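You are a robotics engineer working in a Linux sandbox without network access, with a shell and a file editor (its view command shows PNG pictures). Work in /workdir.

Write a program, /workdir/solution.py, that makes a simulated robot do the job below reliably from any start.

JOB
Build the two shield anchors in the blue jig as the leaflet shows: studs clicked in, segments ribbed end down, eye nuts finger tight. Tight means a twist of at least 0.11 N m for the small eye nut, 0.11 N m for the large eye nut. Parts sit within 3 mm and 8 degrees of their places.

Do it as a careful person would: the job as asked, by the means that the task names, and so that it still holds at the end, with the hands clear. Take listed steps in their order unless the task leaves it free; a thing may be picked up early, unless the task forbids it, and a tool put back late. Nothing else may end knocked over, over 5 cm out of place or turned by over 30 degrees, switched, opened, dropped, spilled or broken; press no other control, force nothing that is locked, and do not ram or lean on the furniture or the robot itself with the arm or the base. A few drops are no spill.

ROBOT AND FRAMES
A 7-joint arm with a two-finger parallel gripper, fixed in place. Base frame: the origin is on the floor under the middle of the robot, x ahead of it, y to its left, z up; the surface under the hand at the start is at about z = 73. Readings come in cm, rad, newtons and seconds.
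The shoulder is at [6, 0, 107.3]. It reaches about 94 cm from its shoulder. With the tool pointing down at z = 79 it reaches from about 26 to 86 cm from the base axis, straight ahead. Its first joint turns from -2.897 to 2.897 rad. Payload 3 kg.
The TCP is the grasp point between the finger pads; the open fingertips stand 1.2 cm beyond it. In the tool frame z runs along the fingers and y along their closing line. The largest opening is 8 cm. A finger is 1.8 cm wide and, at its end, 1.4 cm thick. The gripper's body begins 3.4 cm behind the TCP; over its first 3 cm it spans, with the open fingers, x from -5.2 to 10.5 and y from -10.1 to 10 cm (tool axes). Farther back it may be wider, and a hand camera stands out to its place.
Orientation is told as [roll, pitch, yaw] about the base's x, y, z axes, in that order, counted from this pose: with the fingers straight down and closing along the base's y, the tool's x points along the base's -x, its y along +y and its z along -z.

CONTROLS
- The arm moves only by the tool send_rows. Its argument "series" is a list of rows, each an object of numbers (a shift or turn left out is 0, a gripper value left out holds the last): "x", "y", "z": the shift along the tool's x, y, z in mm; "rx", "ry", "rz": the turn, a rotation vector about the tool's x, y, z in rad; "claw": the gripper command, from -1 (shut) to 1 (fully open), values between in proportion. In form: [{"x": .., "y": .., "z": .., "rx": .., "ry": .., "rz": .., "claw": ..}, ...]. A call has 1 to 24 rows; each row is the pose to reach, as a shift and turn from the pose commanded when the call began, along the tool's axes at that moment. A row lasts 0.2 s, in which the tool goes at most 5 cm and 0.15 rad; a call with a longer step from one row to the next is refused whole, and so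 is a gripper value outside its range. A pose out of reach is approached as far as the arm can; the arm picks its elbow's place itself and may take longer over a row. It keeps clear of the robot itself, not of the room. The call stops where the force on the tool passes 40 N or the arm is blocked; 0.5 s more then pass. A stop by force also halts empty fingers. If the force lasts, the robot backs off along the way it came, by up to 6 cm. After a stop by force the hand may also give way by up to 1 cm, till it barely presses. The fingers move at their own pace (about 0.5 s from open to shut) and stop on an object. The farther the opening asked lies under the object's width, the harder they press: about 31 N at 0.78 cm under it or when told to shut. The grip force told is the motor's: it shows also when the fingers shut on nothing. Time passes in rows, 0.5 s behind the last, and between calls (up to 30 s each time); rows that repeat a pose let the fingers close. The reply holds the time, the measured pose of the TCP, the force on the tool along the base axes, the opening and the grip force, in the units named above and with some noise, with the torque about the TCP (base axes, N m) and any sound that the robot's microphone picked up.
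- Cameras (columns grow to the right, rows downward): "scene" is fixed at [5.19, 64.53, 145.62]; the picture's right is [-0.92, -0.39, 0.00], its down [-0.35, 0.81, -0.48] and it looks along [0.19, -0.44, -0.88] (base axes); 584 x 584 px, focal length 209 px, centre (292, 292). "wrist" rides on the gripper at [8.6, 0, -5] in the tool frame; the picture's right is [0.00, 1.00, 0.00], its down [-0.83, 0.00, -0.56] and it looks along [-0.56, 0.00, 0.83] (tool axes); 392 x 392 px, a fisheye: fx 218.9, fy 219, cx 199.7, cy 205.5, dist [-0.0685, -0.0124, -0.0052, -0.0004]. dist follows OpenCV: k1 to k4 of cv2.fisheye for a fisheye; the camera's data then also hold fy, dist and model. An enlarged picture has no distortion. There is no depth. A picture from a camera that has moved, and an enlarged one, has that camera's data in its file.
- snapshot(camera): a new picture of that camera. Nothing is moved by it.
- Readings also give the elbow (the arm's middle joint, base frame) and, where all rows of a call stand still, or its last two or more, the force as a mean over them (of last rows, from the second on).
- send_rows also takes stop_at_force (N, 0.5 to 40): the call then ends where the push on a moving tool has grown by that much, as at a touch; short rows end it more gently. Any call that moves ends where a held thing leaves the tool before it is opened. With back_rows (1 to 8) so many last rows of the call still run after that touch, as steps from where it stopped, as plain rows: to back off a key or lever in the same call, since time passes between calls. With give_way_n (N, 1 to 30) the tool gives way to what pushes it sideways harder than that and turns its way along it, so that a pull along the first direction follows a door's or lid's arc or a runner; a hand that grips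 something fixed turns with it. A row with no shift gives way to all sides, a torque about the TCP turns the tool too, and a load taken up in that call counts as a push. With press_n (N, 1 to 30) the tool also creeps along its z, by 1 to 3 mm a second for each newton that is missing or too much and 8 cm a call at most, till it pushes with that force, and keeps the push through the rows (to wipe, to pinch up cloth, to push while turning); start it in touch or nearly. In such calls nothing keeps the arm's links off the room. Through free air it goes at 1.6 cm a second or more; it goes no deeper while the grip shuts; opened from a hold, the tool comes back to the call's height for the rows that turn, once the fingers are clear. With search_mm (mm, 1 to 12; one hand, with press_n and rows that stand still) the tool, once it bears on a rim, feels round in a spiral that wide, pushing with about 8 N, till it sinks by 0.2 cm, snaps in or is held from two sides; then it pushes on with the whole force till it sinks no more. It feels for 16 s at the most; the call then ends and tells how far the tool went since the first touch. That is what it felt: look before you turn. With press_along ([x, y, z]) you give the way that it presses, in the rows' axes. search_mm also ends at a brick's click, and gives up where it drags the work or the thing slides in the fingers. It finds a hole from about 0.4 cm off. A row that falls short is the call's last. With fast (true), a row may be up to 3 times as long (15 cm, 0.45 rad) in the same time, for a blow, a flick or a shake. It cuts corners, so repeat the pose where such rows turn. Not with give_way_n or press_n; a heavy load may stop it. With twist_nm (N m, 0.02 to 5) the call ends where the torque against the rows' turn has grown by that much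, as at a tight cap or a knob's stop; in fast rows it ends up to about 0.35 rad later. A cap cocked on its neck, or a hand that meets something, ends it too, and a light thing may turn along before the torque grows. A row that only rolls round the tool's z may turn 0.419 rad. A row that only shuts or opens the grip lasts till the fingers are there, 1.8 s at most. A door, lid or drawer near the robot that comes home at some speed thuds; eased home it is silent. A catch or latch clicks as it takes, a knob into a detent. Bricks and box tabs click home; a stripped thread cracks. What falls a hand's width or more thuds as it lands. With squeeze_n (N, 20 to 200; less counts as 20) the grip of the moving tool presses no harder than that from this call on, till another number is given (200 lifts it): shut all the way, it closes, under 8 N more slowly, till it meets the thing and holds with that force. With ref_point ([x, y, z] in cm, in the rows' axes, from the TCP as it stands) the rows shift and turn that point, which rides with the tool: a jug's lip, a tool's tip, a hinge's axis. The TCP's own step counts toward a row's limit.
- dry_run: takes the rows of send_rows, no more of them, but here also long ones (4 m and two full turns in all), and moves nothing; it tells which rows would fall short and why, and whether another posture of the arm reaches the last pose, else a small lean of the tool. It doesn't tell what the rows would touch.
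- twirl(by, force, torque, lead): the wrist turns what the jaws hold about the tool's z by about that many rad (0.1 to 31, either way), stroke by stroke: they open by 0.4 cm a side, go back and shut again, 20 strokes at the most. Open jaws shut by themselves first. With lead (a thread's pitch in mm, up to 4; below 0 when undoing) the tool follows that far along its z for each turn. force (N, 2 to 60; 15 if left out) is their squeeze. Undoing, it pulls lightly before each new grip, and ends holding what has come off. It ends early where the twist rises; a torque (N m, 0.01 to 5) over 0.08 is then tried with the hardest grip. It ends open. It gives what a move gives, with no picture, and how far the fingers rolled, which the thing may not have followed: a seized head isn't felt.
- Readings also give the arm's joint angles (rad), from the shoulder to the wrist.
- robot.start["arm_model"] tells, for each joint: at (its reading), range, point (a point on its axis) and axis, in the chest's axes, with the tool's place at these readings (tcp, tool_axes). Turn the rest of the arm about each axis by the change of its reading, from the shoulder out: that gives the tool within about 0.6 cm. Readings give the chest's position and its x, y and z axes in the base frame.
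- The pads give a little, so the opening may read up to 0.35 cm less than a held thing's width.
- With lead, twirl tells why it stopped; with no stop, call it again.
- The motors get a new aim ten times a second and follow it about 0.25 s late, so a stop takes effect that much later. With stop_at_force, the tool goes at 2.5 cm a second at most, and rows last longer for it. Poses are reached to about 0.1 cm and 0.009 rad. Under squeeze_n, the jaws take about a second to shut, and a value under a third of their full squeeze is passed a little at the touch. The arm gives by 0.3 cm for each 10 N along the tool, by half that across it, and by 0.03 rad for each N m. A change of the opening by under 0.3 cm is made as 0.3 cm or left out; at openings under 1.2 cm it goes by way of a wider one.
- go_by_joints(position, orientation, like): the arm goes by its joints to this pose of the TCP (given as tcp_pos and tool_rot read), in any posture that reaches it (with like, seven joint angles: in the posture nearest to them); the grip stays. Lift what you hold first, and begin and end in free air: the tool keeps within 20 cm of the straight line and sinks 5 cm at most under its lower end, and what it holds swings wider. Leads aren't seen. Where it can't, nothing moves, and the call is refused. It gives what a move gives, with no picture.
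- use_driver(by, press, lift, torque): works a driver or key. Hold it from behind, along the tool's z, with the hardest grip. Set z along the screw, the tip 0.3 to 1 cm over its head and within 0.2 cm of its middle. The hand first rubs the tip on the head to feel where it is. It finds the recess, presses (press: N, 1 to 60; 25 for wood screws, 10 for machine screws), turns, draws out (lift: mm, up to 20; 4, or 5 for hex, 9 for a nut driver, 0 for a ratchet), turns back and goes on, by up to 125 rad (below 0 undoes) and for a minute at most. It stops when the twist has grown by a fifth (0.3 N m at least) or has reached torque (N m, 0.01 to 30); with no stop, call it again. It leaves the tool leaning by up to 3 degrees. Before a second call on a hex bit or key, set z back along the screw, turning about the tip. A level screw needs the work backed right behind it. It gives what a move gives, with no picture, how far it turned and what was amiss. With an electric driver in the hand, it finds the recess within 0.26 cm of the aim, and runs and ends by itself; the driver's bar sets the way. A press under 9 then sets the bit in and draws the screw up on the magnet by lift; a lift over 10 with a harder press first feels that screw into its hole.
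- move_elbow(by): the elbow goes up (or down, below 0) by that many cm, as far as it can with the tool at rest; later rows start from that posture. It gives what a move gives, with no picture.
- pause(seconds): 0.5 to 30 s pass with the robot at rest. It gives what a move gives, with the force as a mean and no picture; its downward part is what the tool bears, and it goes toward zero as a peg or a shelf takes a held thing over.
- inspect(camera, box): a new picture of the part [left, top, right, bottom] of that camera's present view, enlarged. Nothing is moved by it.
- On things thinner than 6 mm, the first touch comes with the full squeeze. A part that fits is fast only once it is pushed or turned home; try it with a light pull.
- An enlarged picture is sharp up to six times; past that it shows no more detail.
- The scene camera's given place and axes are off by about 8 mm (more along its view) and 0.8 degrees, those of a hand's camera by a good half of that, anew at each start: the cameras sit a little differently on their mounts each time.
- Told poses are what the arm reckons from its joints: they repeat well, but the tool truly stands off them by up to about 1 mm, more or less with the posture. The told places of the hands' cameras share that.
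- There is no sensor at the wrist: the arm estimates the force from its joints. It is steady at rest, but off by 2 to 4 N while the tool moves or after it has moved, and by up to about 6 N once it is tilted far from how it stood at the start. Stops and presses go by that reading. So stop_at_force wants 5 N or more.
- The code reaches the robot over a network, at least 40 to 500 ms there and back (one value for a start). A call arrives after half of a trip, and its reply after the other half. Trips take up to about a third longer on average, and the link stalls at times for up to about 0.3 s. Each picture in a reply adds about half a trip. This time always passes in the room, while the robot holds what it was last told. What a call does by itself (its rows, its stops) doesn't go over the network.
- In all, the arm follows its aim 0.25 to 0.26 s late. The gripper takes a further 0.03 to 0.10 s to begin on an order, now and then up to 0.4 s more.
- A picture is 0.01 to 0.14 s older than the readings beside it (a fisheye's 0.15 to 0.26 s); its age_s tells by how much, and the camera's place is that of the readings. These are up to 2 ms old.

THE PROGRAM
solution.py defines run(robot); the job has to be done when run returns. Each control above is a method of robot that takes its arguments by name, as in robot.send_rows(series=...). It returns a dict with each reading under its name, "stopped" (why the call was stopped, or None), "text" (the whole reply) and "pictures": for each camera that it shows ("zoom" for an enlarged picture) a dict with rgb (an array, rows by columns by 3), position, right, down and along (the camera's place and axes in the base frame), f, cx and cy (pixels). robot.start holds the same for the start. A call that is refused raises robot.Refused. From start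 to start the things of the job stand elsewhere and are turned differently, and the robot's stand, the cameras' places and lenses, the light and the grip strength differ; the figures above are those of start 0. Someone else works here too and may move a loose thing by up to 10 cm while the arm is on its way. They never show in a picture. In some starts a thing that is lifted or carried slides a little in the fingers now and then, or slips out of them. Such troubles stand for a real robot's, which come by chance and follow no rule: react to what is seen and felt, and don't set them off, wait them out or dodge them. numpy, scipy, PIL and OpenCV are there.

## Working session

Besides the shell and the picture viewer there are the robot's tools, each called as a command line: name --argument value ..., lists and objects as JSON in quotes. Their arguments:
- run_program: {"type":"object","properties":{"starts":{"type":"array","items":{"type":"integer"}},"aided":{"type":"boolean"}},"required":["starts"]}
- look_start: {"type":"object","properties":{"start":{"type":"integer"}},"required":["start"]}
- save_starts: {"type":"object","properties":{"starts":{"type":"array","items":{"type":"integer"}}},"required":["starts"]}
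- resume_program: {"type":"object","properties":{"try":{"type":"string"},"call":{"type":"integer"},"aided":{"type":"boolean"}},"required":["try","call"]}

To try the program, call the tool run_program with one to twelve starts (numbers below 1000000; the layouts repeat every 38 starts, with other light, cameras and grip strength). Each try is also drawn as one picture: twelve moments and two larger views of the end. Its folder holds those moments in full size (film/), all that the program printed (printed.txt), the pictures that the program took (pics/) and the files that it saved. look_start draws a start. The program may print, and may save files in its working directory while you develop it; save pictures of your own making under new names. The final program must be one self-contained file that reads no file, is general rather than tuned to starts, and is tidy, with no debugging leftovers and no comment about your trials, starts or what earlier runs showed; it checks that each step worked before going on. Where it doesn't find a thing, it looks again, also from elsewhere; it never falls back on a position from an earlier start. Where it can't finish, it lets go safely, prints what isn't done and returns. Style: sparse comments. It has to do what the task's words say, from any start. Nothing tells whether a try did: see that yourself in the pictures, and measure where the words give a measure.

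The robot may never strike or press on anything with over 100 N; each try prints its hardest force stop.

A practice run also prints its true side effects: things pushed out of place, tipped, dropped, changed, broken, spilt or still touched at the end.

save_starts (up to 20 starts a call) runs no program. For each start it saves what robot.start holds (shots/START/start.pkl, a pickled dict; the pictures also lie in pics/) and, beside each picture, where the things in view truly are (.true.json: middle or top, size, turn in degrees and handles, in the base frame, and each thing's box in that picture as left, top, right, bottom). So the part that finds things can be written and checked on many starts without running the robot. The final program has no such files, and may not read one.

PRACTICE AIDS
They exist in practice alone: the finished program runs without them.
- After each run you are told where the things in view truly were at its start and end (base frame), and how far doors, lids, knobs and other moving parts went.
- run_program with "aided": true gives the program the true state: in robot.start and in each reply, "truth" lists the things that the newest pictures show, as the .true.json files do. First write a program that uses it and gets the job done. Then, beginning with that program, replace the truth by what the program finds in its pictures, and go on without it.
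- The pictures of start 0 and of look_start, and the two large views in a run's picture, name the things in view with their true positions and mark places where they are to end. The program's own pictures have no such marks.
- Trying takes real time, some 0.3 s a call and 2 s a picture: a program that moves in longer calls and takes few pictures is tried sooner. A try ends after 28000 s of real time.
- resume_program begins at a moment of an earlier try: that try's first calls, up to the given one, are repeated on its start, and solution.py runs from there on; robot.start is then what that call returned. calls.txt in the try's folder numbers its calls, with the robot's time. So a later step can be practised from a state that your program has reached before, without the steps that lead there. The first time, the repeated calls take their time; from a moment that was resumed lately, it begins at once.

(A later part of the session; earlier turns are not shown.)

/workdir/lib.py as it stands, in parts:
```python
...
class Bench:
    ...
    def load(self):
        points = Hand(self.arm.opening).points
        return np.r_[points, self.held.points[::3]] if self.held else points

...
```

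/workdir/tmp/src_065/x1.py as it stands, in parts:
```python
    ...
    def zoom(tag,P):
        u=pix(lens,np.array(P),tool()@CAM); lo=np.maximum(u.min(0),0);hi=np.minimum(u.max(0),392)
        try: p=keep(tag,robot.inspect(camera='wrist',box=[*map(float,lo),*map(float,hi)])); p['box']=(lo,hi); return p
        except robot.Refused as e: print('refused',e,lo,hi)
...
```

run_program --starts '[248,249,250,251,252,253,254,255,256,257,258,259]'

```text
start 248: the program ran to its end; ended at 1214 s after 884 calls; force stops 0; side effects: none; picture: runs/068_start248/film.png
truly, at the start (base frame, cm): small shield segment middle [23.2, 79.8, 77.6], turned -50.0 degrees; small shield segment middle [26.4, 76.0, 77.6], turned -50.0 degrees; small shield segment middle [29.7, 72.2, 77.6], turned -50.0 degrees; small spring band middle [32.6, 41.3, 73.5], turned 121.0 degrees; small shield ferrule middle [45.7, 70.2, 73.6], turned -85.0 degrees; small shield washer middle [27.0, 62.8, 74.8], turned -50.0 degrees; large shield segment middle [59.5, 54.2, 77.3], turned 123.0 degrees; large shield segment middle [64.3, 32.0, 78.2], turned -17.0 degrees; large shield segment middle [67.2, 29.5, 78.2], turned -146.0 degrees; large spring band middle [77.2, 17.3, 73.5], turned -9.0 degrees; large shield ferrule middle [64.0, 14.1, 74.3], turned 117.0 degrees; large shield washer middle [68.2, 23.7, 74.8], turned -45.0 degrees; small cone stud middle [33.5, 67.5, 79.3], turned -50.0 degrees; small eye nut middle [38.6, 81.1, 74.2], turned -146.0 degrees; large cone stud middle [74.2, 29.0, 80.1], turned -45.0 degrees; large eye nut middle [46.9, 22.3, 74.5], turned -10.0 degrees
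truly, at the end (base frame, cm): small shield segment middle [40.7, 56.1, 79.7], turned 73.0 degrees; small spring band middle [41.7, 55.8, 80.2], turned 114.0 degrees; small shield washer middle [41.7, 55.9, 83.7], turned -59.0 degrees; large shield segment middle [49.7, 47.0, 80.3], turned 73.0 degrees; large shield segment middle [51.2, 45.5, 80.3], turned -165.0 degrees; large spring band middle [50.9, 46.6, 80.2], turned 22.0 degrees; large shield ferrule middle [50.9, 46.7, 84.2], turned 98.0 degrees; large shield washer middle [50.9, 46.7, 84.9], turned -16.0 degrees; small cone stud middle [41.7, 55.9, 79.8], turned -60.0 degrees; small eye nut middle [41.7, 55.9, 86.9], turned -155.0 degrees; large cone stud middle [50.9, 46.7, 80.6], turned -31.0 degrees; large eye nut middle [50.9, 46.7, 88.8], turned 41.0 degrees; small shield parts board middle [22.5, 68.1, 74.3], turned -50.0 degrees
Both anchors are built and tight.

start 249: the program ran to its end; ended at 1201 s after 877 calls; force stops 0; side effects: none; picture: runs/068_start249/film.png
truly, at the start (base frame, cm): small shield segment middle [4.0, 76.5, 77.6], turned -43.0 degrees; small shield segment middle [7.6, 73.1, 77.6], turned -43.0 degrees; small shield segment middle [11.3, 69.7, 77.6], turned -43.0 degrees; small spring band middle [21.3, 44.6, 73.5], turned -81.0 degrees; small shield ferrule middle [-3.8, 59.3, 74.5], turned -109.0 degrees; small shield washer middle [9.9, 60.0, 74.8], turned -43.0 degrees; large shield segment middle [35.4, 62.6, 77.3], turned -116.0 degrees; large shield segment middle [48.1, 30.6, 78.2], turned 86.0 degrees; large shield segment middle [62.1, 19.9, 77.3], turned 63.0 degrees; large spring band middle [71.8, 37.4, 73.5], turned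 -178.0 degrees; large shield ferrule middle [46.4, 53.1, 73.6], turned -130.0 degrees; large shield washer middle [52.5, 22.5, 74.8], turned -44.0 degrees; small cone stud middle [15.7, 65.6, 79.3], turned -43.0 degrees; small eye nut middle [28.7, 73.0, 74.2], turned 154.0 degrees; large cone stud middle [58.5, 27.9, 80.1], turned -44.0 degrees; large eye nut middle [47.1, 17.4, 75.4], turned -33.0 degrees
truly, at the end (base frame, cm): small shield segment middle [28.3, 56.6, 79.7], turned -45.0 degrees; small shield segment middle [27.8, 54.9, 79.7], turned -165.0 degrees; small spring band middle [27.5, 55.8, 80.2], turned -39.0 degrees; small shield ferrule middle [27.5, 55.9, 83.0], turned -138.0 degrees; small shield washer middle [27.6, 55.9, 83.7], turned -61.0 degrees; large shield segment middle [35.6, 47.0, 80.3], turned 73.0 degrees; large shield segment middle [37.1, 45.5, 80.3], turned -165.0 degrees; large spring band middle [36.8, 46.6, 80.2], turned -150.0 degrees; large shield ferrule middle [36.7, 46.7, 84.2], turned -100.0 degrees; large shield washer middle [36.8, 46.7, 84.9], turned -16.0 degrees; small eye nut middle [27.6, 55.9, 86.9], turned -139.0 degrees; large cone stud middle [36.8, 46.7, 80.6], turned -16.0 degrees; large eye nut middle [36.8, 46.7, 88.8], turned 72.0 degrees; shield anchor leaflet middle [56.0, 68.8, 86.3], turned -38.0 degrees; small shield parts board middle [4.7, 64.8, 74.3], turned -43.0 degrees
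Both anchors are built and tight.

start 250: the program ran to its end; ended at 1622 s after 954 calls; force stops 0; side effects: none; picture: runs/068_start250/film.png
truly, at the start (base frame, cm): small shield segment middle [28.6, 65.0, 77.6], turned -41.0 degrees; small shield segment middle [32.4, 61.7, 77.6], turned -41.0 degrees; small shield segment middle [36.2, 58.4, 77.6], turned -41.0 degrees; small spring band middle [35.0, 30.8, 73.5], turned 70.0 degrees; small shield ferrule middle [47.8, 46.6, 73.6], turned -91.0 degrees; small shield washer middle [35.1, 48.7, 74.8], turned -41.0 degrees; large shield segment middle [57.8, 18.4, 74.2], turned 177.0 degrees; large shield segment middle [70.2, 18.2, 78.2], turned -46.0 degrees; large shield segment middle [73.7, 14.6, 78.2], turned -46.0 degrees; large spring band middle [40.4, 18.5, 73.5], turned 0.0 degrees; large shield ferrule middle [77.6, 32.6, 73.6], turned -147.0 degrees; large shield washer middle [71.7, 5.0, 74.8], turned -46.0 degrees; small cone stud middle [40.7, 54.4, 79.3], turned -41.0 degrees; small eye nut middle [29.8, 38.5, 74.7], turned -43.0 degrees; large cone stud middle [77.8, 10.2, 80.1], turned -46.0 degrees; large eye nut middle [81.6, 3.2, 74.8], turned 63.0 degrees
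truly, at the end (base frame, cm): small shield segment middle [45.5, 37.2, 79.7], turned -167.0 degrees; small spring band middle [45.3, 38.2, 80.2], turned 86.0 degrees; small shield washer middle [45.3, 38.2, 83.7], turned -53.0 degrees; large shield segment middle [54.8, 27.8, 80.3], turned -166.0 degrees; large shield segment middle [53.3, 29.3, 80.3], turned 76.0 degrees; large spring band middle [54.5, 29.0, 80.2], turned -75.0 degrees; large shield ferrule middle [54.5, 29.0, 84.2], turned -149.0 degrees; large shield washer middle [54.5, 29.0, 84.9], turned -16.0 degrees; small eye nut middle [45.2, 38.2, 86.9], turned -97.0 degrees; large cone stud middle [54.4, 29.0, 80.6], turned -29.0 degrees; large eye nut middle [54.4, 29.0, 88.8], turned 57.0 degrees; large shield parts board middle [66.8, 10.1, 74.3], turned -46.0 degrees; shield anchor leaflet middle [62.7, 62.3, 86.3], turned -52.0 degrees
Both anchors are built and tight.

start 251: the program ran to its end; ended at 1333 s after 949 calls; force stops 0; side effects: none; picture: runs/068_start251/film.png
truly, at the start (base frame, cm): small shield segment middle [34.8, 65.0, 77.6], turned -44.0 degrees; small shield segment middle [38.4, 61.5, 77.6], turned -44.0 degrees; small shield segment middle [42.0, 58.0, 77.6], turned -44.0 degrees; small spring band middle [21.7, 52.0, 74.4], turned 163.0 degrees; small shield ferrule middle [33.2, 26.5, 73.6], turned -176.0 degrees; small shield washer middle [40.3, 48.4, 74.8], turned -44.0 degrees; large shield segment middle [48.1, 5.8, 77.3], turned 159.0 degrees; large shield segment middle [73.6, 15.6, 78.2], turned -45.0 degrees; large shield segment middle [75.7, 9.6, 78.2], turned -32.0 degrees; large spring band middle [70.2, -7.6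, 74.1], turned -113.0 degrees; large shield ferrule middle [56.7, 16.7, 73.6], turned 5.0 degrees; large shield washer middle [75.3, 2.5, 74.8], turned -45.0 degrees; small cone stud middle [46.3, 53.8, 79.3], turned -44.0 degrees; small eye nut middle [48.4, 19.8, 74.2], turned 72.0 degrees; large cone stud middle [81.3, 7.8, 80.1], turned -45.0 degrees; large eye nut middle [85.4, 1.5, 74.5], turned -116.0 degrees
truly, at the end (base frame, cm): small shield segment middle [49.1, 33.7, 79.7], turned -166.0 degrees; small shield segment middle [47.8, 34.9, 79.7], turned 75.0 degrees; small spring band middle [48.8, 34.6, 80.2], turned 133.0 degrees; large shield segment middle [58.3, 24.3, 80.3], turned -167.0 degrees; large shield segment middle [56.8, 25.8, 80.3], turned 77.0 degrees; large spring band middle [58.0, 25.5, 80.2], turned -111.0 degrees; large shield ferrule middle [58.0, 25.5, 84.2], turned -26.0 degrees; large shield washer middle [58.0, 25.5, 84.9], turned -16.0 degrees; small eye nut middle [48.8, 34.6, 86.9], turned -129.0 degrees; large eye nut middle [58.0, 25.5, 88.8], turned 26.0 degrees; shield anchor leaflet middle [78.3, 42.9, 86.3], turned -42.0 degrees; large shield parts board middle [70.3, 7.4, 74.3], turned -45.0 degrees
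the small eye nut slipped out
Both anchors are built and tight.

start 252: the program ran to its end; ended at 1428 s after 978 calls; force stops 0; side effects: none; picture: runs/068_start252/film.png
truly, at the start (base frame, cm): small shield segment middle [34.6, 59.1, 77.6], turned -45.0 degrees; small shield segment middle [38.1, 55.6, 77.6], turned -45.0 degrees; small shield segment middle [41.6, 52.0, 77.6], turned -45.0 degrees; small spring band middle [26.6, 29.7, 73.5], turned 6.0 degrees; small shield ferrule middle [30.9, 49.4, 74.5], turned -73.0 degrees; small shield washer middle [39.7, 42.4, 74.8], turned -45.0 degrees; large shield segment middle [70.7, 24.0, 77.3], turned -67.0 degrees; large shield segment middle [77.9, 30.2, 77.3], turned -82.0 degrees; large shield segment middle [75.1, 3.9, 78.2], turned -55.0 degrees; large spring band middle [63.1, 32.0, 73.5], turned 164.0 degrees; large shield ferrule middle [56.3, 16.1, 73.6], turned 3.0 degrees; large shield washer middle [74.4, -3.9, 74.8], turned -50.0 degrees; small cone stud middle [45.8, 47.7, 79.3], turned -45.0 degrees; small eye nut middle [34.7, 34.9, 75.1], turned 45.0 degrees; large cone stud middle [80.8, 0.9, 80.1], turned -50.0 degrees; large eye nut middle [93.5, 10.4, 74.5], turned 136.0 degrees
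truly, at the end (base frame, cm): small shield segment middle [49.1, 33.7, 79.7], turned -168.0 degrees; small spring band middle [48.8, 34.7, 80.2], turned 20.0 degrees; small shield washer middle [48.8, 34.6, 83.7], turned -60.0 degrees; large shield segment middle [56.8, 25.8, 80.3], turned 76.0 degrees; large shield segment middle [58.3, 24.3, 80.3], turned -168.0 degrees; large spring band middle [58.0, 25.5, 80.2], turned 32.0 degrees; large shield ferrule middle [58.0, 25.5, 84.2], turned -13.0 degrees; large shield washer middle [58.0, 25.5, 84.9], turned -16.0 degrees; small eye nut middle [48.8, 34.7, 86.9], turned -108.0 degrees; large eye nut middle [58.0, 25.5, 88.8], turned 27.0 degrees; shield anchor leaflet middle [65.8, 54.7, 86.3], turned -39.0 degrees; small shield parts board middle [34.8, 47.4, 74.3], turned -45.0 degrees
the large eye nut slipped out
Both anchors are built and tight.

start 253: the program ran to its end; ended at 1658 s after 988 calls; force stops 0; side effects: none; picture: runs/068_start253/film.png
truly, at the start (base frame, cm): small shield segment middle [42.5, 62.4, 77.6], turned -46.0 degrees; small shield segment middle [46.0, 58.8, 77.6], turned -46.0 degrees; small shield segment middle [49.5, 55.2, 77.6], turned -46.0 degrees; small spring band middle [61.9, 65.9, 73.5], turned 31.0 degrees; small shield ferrule middle [28.5, 39.7, 73.6], turned 4.0 degrees; small shield washer middle [47.5, 45.6, 74.8], turned -46.0 degrees; large shield segment middle [70.2, 34.0, 77.3], turned 124.0 degrees; large shield segment middle [82.7, 22.0, 78.2], turned -30.0 degrees; large shield segment middle [87.7, 0.2, 77.3], turned 34.0 degrees; large spring band middle [66.3, 7.4, 73.5], turned 32.0 degrees; large shield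 ferrule middle [76.4, 13.1, 74.5], turned -136.0 degrees; large shield washer middle [87.1, 10.4, 74.8], turned -47.0 degrees; small cone stud middle [53.6, 50.8, 79.3], turned -46.0 degrees; small eye nut middle [45.6, 34.8, 74.3], turned -30.0 degrees; large cone stud middle [93.3, 15.5, 80.1], turned -47.0 degrees; large eye nut middle [80.0, 5.3, 75.4], turned -176.0 degrees
truly, at the end (base frame, cm): small shield segment middle [60.1, 38.9, 79.7], turned -45.0 degrees; small shield segment middle [59.7, 37.2, 79.7], turned -168.0 degrees; small shield segment middle [58.4, 38.5, 79.7], turned 76.0 degrees; small spring band middle [59.5, 38.2, 80.2], turned -31.0 degrees; small shield ferrule middle [59.5, 38.2, 83.0], turned -31.0 degrees; small shield washer middle [59.4, 38.3, 83.7], turned -45.0 degrees; large shield segment middle [67.4, 29.3, 80.3], turned 76.0 degrees; large shield segment middle [69.5, 29.8, 80.3], turned -45.0 degrees; large shield segment middle [68.9, 27.8, 80.3], turned -167.0 degrees; large spring band middle [68.6, 29.0, 80.2], turned 63.0 degrees; large shield ferrule middle [68.6, 29.0, 84.2], turned -121.0 degrees; large shield washer middle [68.6, 29.0, 84.9], turned -3.0 degrees; small cone stud middle [59.4, 38.2, 79.8], turned -60.0 degrees; small eye nut middle [59.4, 38.2, 86.9], turned -167.0 degrees; large eye nut middle [68.6, 29.0, 88.8], turned 11.0 degrees; large shield parts board middle [82.3, 15.5, 74.3], turned -47.0 degrees
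the small segment slipped out
the large band slipped out
the small washer slipped out
Both anchors are built and tight.

start 254: the program ran to its end; ended at 1518 s after 913 calls; force stops 0; side effects: none; picture: runs/068_start254/film.png
truly, at the start (base frame, cm): small shield segment middle [35.6, 65.8, 77.6], turned -54.0 degrees; small shield segment middle [38.5, 61.7, 77.6], turned -54.0 degrees; small shield segment middle [41.4, 57.7, 77.6], turned -54.0 degrees; small spring band middle [56.1, 49.4, 73.5], turned -172.0 degrees; small shield ferrule middle [44.5, 24.4, 73.6], turned 88.0 degrees; small shield washer middle [38.0, 48.5, 74.8], turned -54.0 degrees; large shield segment middle [64.7, 37.1, 77.3], turned -121.0 degrees; large shield segment middle [66.9, 46.9, 77.3], turned 142.0 degrees; large shield segment middle [85.5, 23.8, 77.3], turned -3.0 degrees; large spring band middle [89.0, 10.7, 73.5], turned -152.0 degrees; large shield ferrule middle [62.7, 11.3, 74.5], turned 117.0 degrees; large shield washer middle [68.7, 8.4, 74.8], turned -56.0 degrees; small cone stud middle [44.8, 52.7, 79.3], turned -54.0 degrees; small eye nut middle [37.1, 33.7, 74.2], turned 119.0 degrees; large cone stud middle [75.6, 12.5, 80.1], turned -56.0 degrees; large eye nut middle [79.9, 29.9, 74.5], turned 48.0 degrees
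truly, at the end (base frame, cm): small shield segment middle [49.1, 40.7, 79.7], turned -168.0 degrees; small spring band middle [48.8, 41.7, 80.2], turned -171.0 degrees; small shield washer middle [48.8, 41.8, 83.7], turned -60.0 degrees; large shield segment middle [58.3, 31.3, 80.3], turned -167.0 degrees; large shield segment middle [56.8, 32.9, 80.3], turned 77.0 degrees; large spring band middle [58.0, 32.6, 80.2], turned 100.0 degrees; large shield ferrule middle [58.0, 32.6, 84.2], turned 176.0 degrees; large shield washer middle [58.0, 32.6, 84.9], turned -31.0 degrees; small eye nut middle [48.8, 41.7, 86.9], turned -100.0 degrees; large eye nut middle [58.0, 32.5, 88.8], turned 25.0 degrees; large shield parts board middle [64.8, 14.2, 74.3], turned -56.0 degrees; small shield parts board middle [33.9, 54.2, 74.3], turned -55.0 degrees; shield anchor leaflet middle [83.8, 50.5, 86.3], turned -46.0 degrees
the small ferrule has moved
Both anchors are built and tight.

start 255: the program ran to its end; ended at 1665 s after 1199 calls; force stops 1, the hardest at 50 N; side effects: none; picture: runs/068_start255/film.png
truly, at the start (base frame, cm): small shield segment middle [26.9, 69.4, 77.6], turned -45.0 degrees; small shield segment middle [30.5, 65.8, 77.6], turned -45.0 degrees; small shield segment middle [34.0, 62.3, 77.6], turned -45.0 degrees; small spring band middle [49.4, 56.1, 73.5], turned 99.0 degrees; small shield ferrule middle [41.8, 64.4, 73.6], turned -62.0 degrees; small shield washer middle [32.2, 52.7, 74.8], turned -45.0 degrees; large shield segment middle [66.1, 35.9, 77.3], turned 38.0 degrees; large shield segment middle [66.7, 15.4, 78.2], turned 43.0 degrees; large shield segment middle [73.0, 15.2, 78.2],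 turned -61.0 degrees; large spring band middle [36.6, 39.9, 73.5], turned 148.0 degrees; large shield ferrule middle [46.3, 28.9, 73.6], turned -155.0 degrees; large shield washer middle [68.6, 6.5, 74.8], turned -61.0 degrees; small cone stud middle [38.2, 58.0, 79.3], turned -45.0 degrees; small eye nut middle [17.2, 45.1, 74.2], turned -119.0 degrees; large cone stud middle [75.8, 10.0, 80.1], turned -61.0 degrees; large eye nut middle [60.0, 9.7, 75.4], turned 143.0 degrees
truly, at the end (base frame, cm): small shield segment middle [44.3, 45.5, 79.7], turned 74.0 degrees; small spring band middle [45.3, 45.2, 80.2], turned 159.0 degrees; small shield washer middle [45.3, 45.3, 83.7], turned -60.0 degrees; large shield segment middle [53.3, 36.4, 80.3], turned 76.0 degrees; large shield segment middle [54.8, 34.8, 80.3], turned -168.0 degrees; large spring band middle [54.5, 36.1, 80.2], turned 163.0 degrees; large shield ferrule middle [54.5, 36.1, 84.2], turned -155.0 degrees; large shield washer middle [54.5, 36.1, 84.9], turned -15.0 degrees; small eye nut middle [45.3, 45.3, 86.9], turned 73.0 degrees; large cone stud middle [54.4, 36.1, 80.6], turned -46.0 degrees; large eye nut middle [54.4, 36.1, 88.8], turned 42.0 degrees; shield anchor leaflet middle [66.2, 66.6, 86.3], turned -55.0 degrees; small shield parts board middle [27.2, 57.6, 74.3], turned -45.0 degrees
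the large segment has moved
Both anchors are built and tight.

start 256: the program ran to its end; ended at 1314 s after 1006 calls; force stops 0; side effects: none; picture: runs/068_start256/film.png
truly, at the start (base frame, cm): small shield segment middle [26.9, 68.2, 77.6], turned -54.0 degrees; small shield segment middle [29.8, 64.2, 77.6], turned -54.0 degrees; small shield segment middle [32.8, 60.1, 77.6], turned -54.0 degrees; small spring band middle [17.1, 53.5, 74.4], turned 33.0 degrees; small shield ferrule middle [37.4, 39.9, 73.6], turned -84.0 degrees; small shield washer middle [29.5, 50.9, 74.8], turned -54.0 degrees; large shield segment middle [57.1, 47.4, 77.3], turned 113.0 degrees; large shield segment middle [65.9, 21.9, 78.2], turned -53.0 degrees; large shield segment middle [92.0, 18.4, 77.3], turned -75.0 degrees; large spring band middle [48.1, 19.5, 74.1], turned -161.0 degrees; large shield ferrule middle [58.9, 18.7, 74.5], turned -44.0 degrees; large shield washer middle [65.8, 8.7, 74.8], turned -53.0 degrees; small cone stud middle [36.3, 55.3, 79.3], turned -54.0 degrees; small eye nut middle [46.1, 63.2, 74.2], turned 167.0 degrees; large cone stud middle [72.4, 13.1, 80.1], turned -53.0 degrees; large eye nut middle [72.6, 36.8, 74.5], turned -178.0 degrees
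truly, at the end (base frame, cm): small shield segment middle [44.2, 45.5, 79.7], turned 73.0 degrees; small spring band middle [45.2, 45.2, 80.2], turned -1.0 degrees; small shield washer middle [45.3, 45.2, 83.7], turned -76.0 degrees; large shield segment middle [54.8, 34.9, 80.3], turned -167.0 degrees; large shield segment middle [53.3, 36.4, 80.3], turned 76.0 degrees; large spring band middle [54.5, 36.1, 80.2], turned 175.0 degrees; large shield ferrule middle [54.5, 36.1, 84.2], turned -30.0 degrees; large shield washer middle [54.5, 36.1, 84.9], turned -31.0 degrees; small eye nut middle [45.3, 45.3, 86.9], turned -93.0 degrees; large cone stud middle [54.4, 36.1, 80.6], turned -29.0 degrees; large eye nut middle [54.4, 36.1, 88.8], turned 42.0 degrees; shield anchor leaflet middle [69.8, 62.9, 86.3], turned -46.0 degrees; large shield parts board middle [61.5, 14.2, 74.3], turned -53.0 degrees
the large segment slipped out
Both anchors are built and tight.

start 257: the program ran to its end; ended at 1430 s after 842 calls; force stops 0; side effects: none; picture: runs/068_start257/film.png
truly, at the start (base frame, cm): small shield segment middle [21.8, 58.4, 77.6], turned -31.0 degrees; small shield segment middle [26.1, 55.9, 77.6], turned -31.0 degrees; small shield segment middle [30.4, 53.4, 77.6], turned -31.0 degrees; small spring band middle [47.9, 51.4, 73.5], turned 89.0 degrees; small shield ferrule middle [9.4, 46.3, 74.1], turned -88.0 degrees; small shield washer middle [31.0, 43.6, 74.8], turned -31.0 degrees; large shield segment middle [54.9, 40.6, 77.3], turned 50.0 degrees; large shield segment middle [70.1, 19.2, 78.2], turned -45.0 degrees; large shield segment middle [73.6, 15.6, 78.2], turned -45.0 degrees; large spring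 band middle [46.3, 10.3, 73.5], turned -61.0 degrees; large shield ferrule middle [63.5, 35.5, 73.6], turned -4.0 degrees; large shield washer middle [71.8, 6.0, 74.8], turned -45.0 degrees; small cone stud middle [35.5, 50.2, 79.3], turned -31.0 degrees; small eye nut middle [40.5, 58.6, 74.2], turned 134.0 degrees; large cone stud middle [77.8, 11.3, 80.1], turned -45.0 degrees; large eye nut middle [40.8, 22.3, 74.5], turned 153.0 degrees
truly, at the end (base frame, cm): small shield segment middle [44.3, 38.5, 79.7], turned 76.0 degrees; small spring band middle [45.3, 38.2, 80.2], turned 136.0 degrees; small shield washer middle [45.2, 38.2, 83.7], turned -45.0 degrees; large shield segment middle [54.8, 27.8, 80.3], turned -167.0 degrees; large shield segment middle [53.3, 29.3, 80.3], turned 76.0 degrees; large spring band middle [54.5, 29.0, 80.2], turned -61.0 degrees; large shield ferrule middle [54.5, 29.0, 84.2], turned -4.0 degrees; large shield washer middle [54.4, 29.0, 84.9], turned -15.0 degrees; small eye nut middle [45.2, 38.2, 86.9], turned -114.0 degrees; large cone stud middle [54.4, 29.0, 80.6], turned -30.0 degrees; large eye nut middle [54.4, 29.0, 88.8], turned 38.0 degrees; shield anchor leaflet middle [67.3, 57.8, 86.3], turned -54.0 degrees; large shield parts board middle [66.8, 11.0, 74.3], turned -45.0 degrees
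Both anchors are built and tight.

start 258: the program ran to its end; ended at 1377 s after 880 calls; force stops 0; side effects: none; picture: runs/068_start258/film.png
truly, at the start (base frame, cm): small shield segment middle [26.9, 55.2, 77.6], turned -45.0 degrees; small shield segment middle [30.5, 51.7, 77.6], turned -45.0 degrees; small shield segment middle [34.0, 48.2, 77.6], turned -45.0 degrees; small spring band middle [19.1, 33.7, 73.5], turned -139.0 degrees; small shield ferrule middle [31.7, 16.6, 73.6], turned -108.0 degrees; small shield washer middle [32.2, 38.5, 74.8], turned -45.0 degrees; large shield segment middle [48.3, 16.0, 77.3], turned -119.0 degrees; large shield segment middle [74.3, 18.8, 77.3], turned -52.0 degrees; large shield segment middle [81.7, -5.5, 77.3], turned -125.0 degrees; large spring band middle [70.4, -6.2, 74.4], turned 151.0 degrees; large shield ferrule middle [53.3, -4.2, 73.6], turned 11.0 degrees; large shield washer middle [71.6, 1.4, 74.8], turned -40.0 degrees; small cone stud middle [38.2, 43.8, 79.3], turned -45.0 degrees; small eye nut middle [43.7, 50.1, 74.2], turned -124.0 degrees; large cone stud middle [77.1, 7.2, 80.1], turned -40.0 degrees; large eye nut middle [92.2, 3.9, 74.5], turned -113.0 degrees
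truly, at the end (base frame, cm): small shield segment middle [45.5, 30.1, 79.7], turned -167.0 degrees; small shield segment middle [44.3, 31.4, 79.7], turned 75.0 degrees; small spring band middle [45.3, 31.2, 80.2], turned -91.0 degrees; small shield washer middle [45.3, 31.1, 83.7], turned -60.0 degrees; large shield segment middle [53.3, 22.3, 80.3], turned 76.0 degrees; large shield segment middle [54.8, 20.7, 80.3], turned -167.0 degrees; large spring band middle [54.5, 21.9, 80.2], turned -147.0 degrees; large shield ferrule middle [54.5, 22.0, 84.2], turned 40.0 degrees; large shield washer middle [54.4, 22.0, 84.9], turned -15.0 degrees; small cone stud middle [45.3, 31.1, 79.8], turned -59.0 degrees; small eye nut middle [45.3, 31.1, 86.9], turned -159.0 degrees; large cone stud middle [54.4, 21.9, 80.6], turned -15.0 degrees; large eye nut middle [54.4, 21.9, 88.8], turned 55.0 degrees; large shield parts board middle [66.2, 5.9, 74.3], turned -40.0 degrees; shield anchor leaflet middle [73.7, 43.4, 86.3], turned -45.0 degrees
Both anchors are built and tight.

start 259: the program ran to its end; ended at 1285 s after 892 calls; force stops 0; side effects: none; picture: runs/068_start259/film.png
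truly, at the start (base frame, cm): small shield segment middle [10.6, 77.9, 77.6], turned -43.0 degrees; small shield segment middle [14.3, 74.6, 77.6], turned -43.0 degrees; small shield segment middle [18.0, 71.2, 77.6], turned -43.0 degrees; small spring band middle [31.6, 67.1, 73.5], turned 134.0 degrees; small shield ferrule middle [24.1, 52.5, 73.6], turned 6.0 degrees; small shield washer middle [16.5, 61.5, 74.8], turned -43.0 degrees; large shield segment middle [26.6, 43.5, 77.3], turned 25.0 degrees; large shield segment middle [52.7, 25.1, 78.2], turned 88.0 degrees; large shield segment middle [62.6, 30.1, 78.2], turned -45.0 degrees; large spring band middle [51.4, 44.7, 73.5], turned 37.0 degrees; large shield ferrule middle [62.1, 44.5, 73.6], turned -106.0 degrees; large shield washer middle [60.7, 20.5, 74.8], turned -45.0 degrees; small cone stud middle [22.3, 67.0, 79.3], turned -43.0 degrees; small eye nut middle [10.6, 55.9, 75.1], turned 72.0 degrees; large cone stud middle [66.7, 25.8, 80.1], turned -45.0 degrees; large eye nut middle [78.8, 31.7, 74.5], turned 117.0 degrees
truly, at the end (base frame, cm): small spring band middle [34.7, 55.8, 80.2], turned -175.0 degrees; large shield segment middle [44.2, 45.5, 80.3], turned -165.0 degrees; large shield segment middle [42.6, 47.0, 80.3], turned 74.0 degrees; large spring band middle [43.8, 46.6, 80.2], turned 97.0 degrees; large shield ferrule middle [43.9, 46.6, 84.2], turned -107.0 degrees; large shield washer middle [43.8, 46.6, 84.9], turned -17.0 degrees; small cone stud middle [34.6, 55.9, 79.8], turned -60.0 degrees; small eye nut middle [34.6, 55.9, 86.9], turned -160.0 degrees; large cone stud middle [43.8, 46.7, 80.6], turned -30.0 degrees; large eye nut middle [43.8, 46.7, 88.8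], turned 40.0 degrees; shield anchor leaflet middle [46.4, 71.9, 86.3], turned -46.0 degrees; small shield parts board middle [11.4, 66.2, 74.3], turned -43.0 degrees
Both anchors are built and tight.
```

View /workdir/runs/068_start255/film.png

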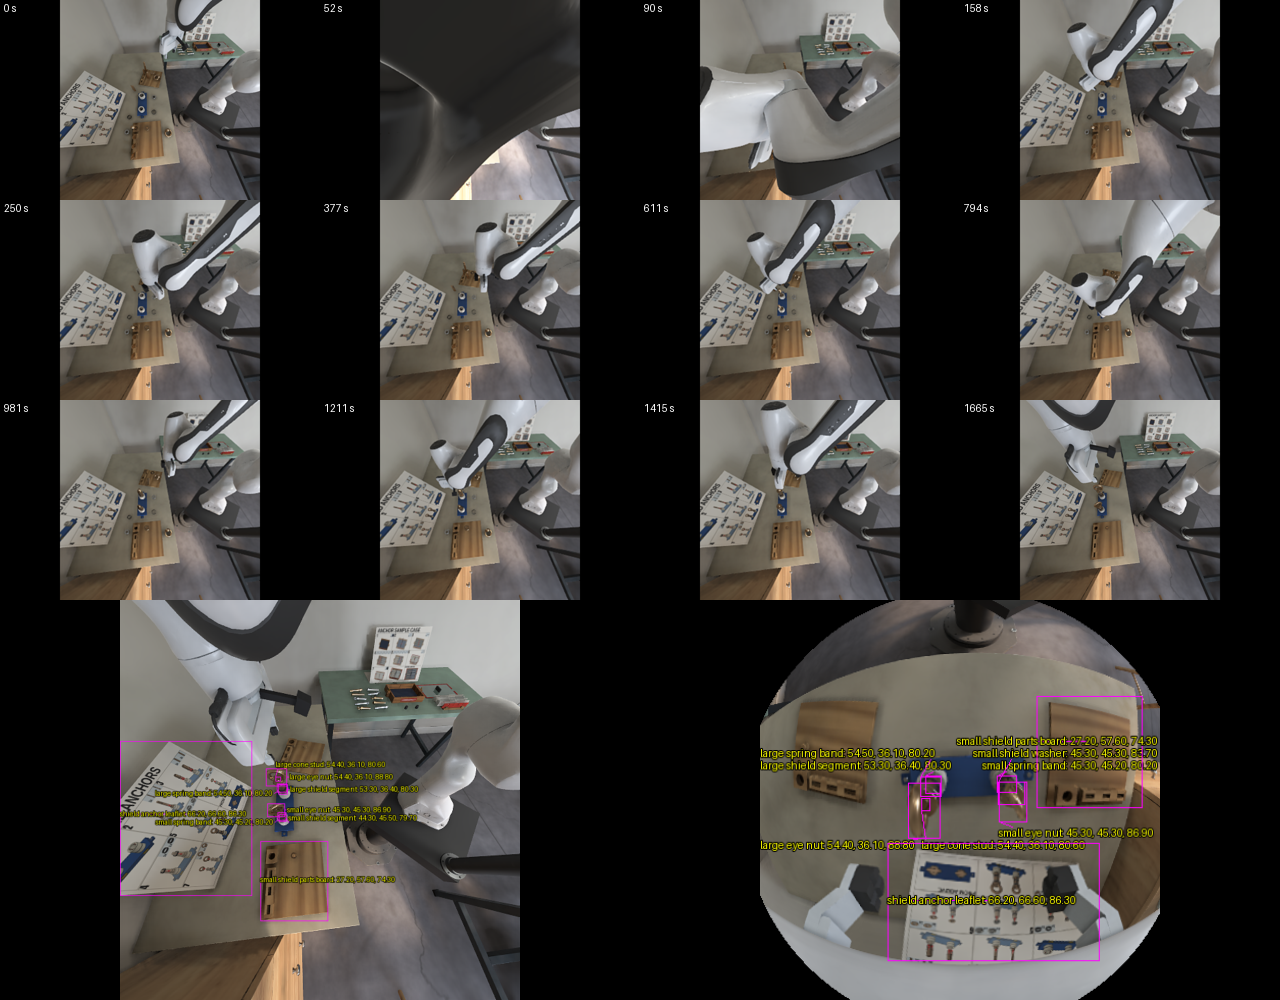

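```bash
cd /workdir; grep -n least_squares src/*.py; grep -v -E "^[0-9]+ [0-9.]+ s (inspect|send_rows|go_by_joints)$" runs/068_start255/calls.txt | head -30; python - <<'E'
import glob,json,numpy as np,cv2
run='068_start255'
fs=sorted(glob.glob(f'runs/{run}/pics/*zoom.png'),key=lambda f:int(f.split('/')[-1].split('_')[0]))
ns=[int(f.split('/')[-1].split('_')[0]) for f in fs]
ims=[]
for f,n in zip(fs,ns):
    d=json.load(open(f[:-3]+'json'))
    if n<330 or d['f']<640: continue
    im=cv2.resize(cv2.imread(f),(100,100),interpolation=cv2.INTER_AREA)[::-1,::-1].copy(); cv2.putText(im,str(n),(2,11),0,.4,(0,255,255),1); ims.append(im)
print(len(ims)); ims+=[0*ims[0]]*(-len(ims)%15)
cv2.imwrite('tmp/m.png',np.vstack([np.hstack(ims[i:i+15]) for i in range(0,len(ims),15)]))
E
```

```text
src/a_geom.py:15:from scipy.optimize import least_squares
120
```

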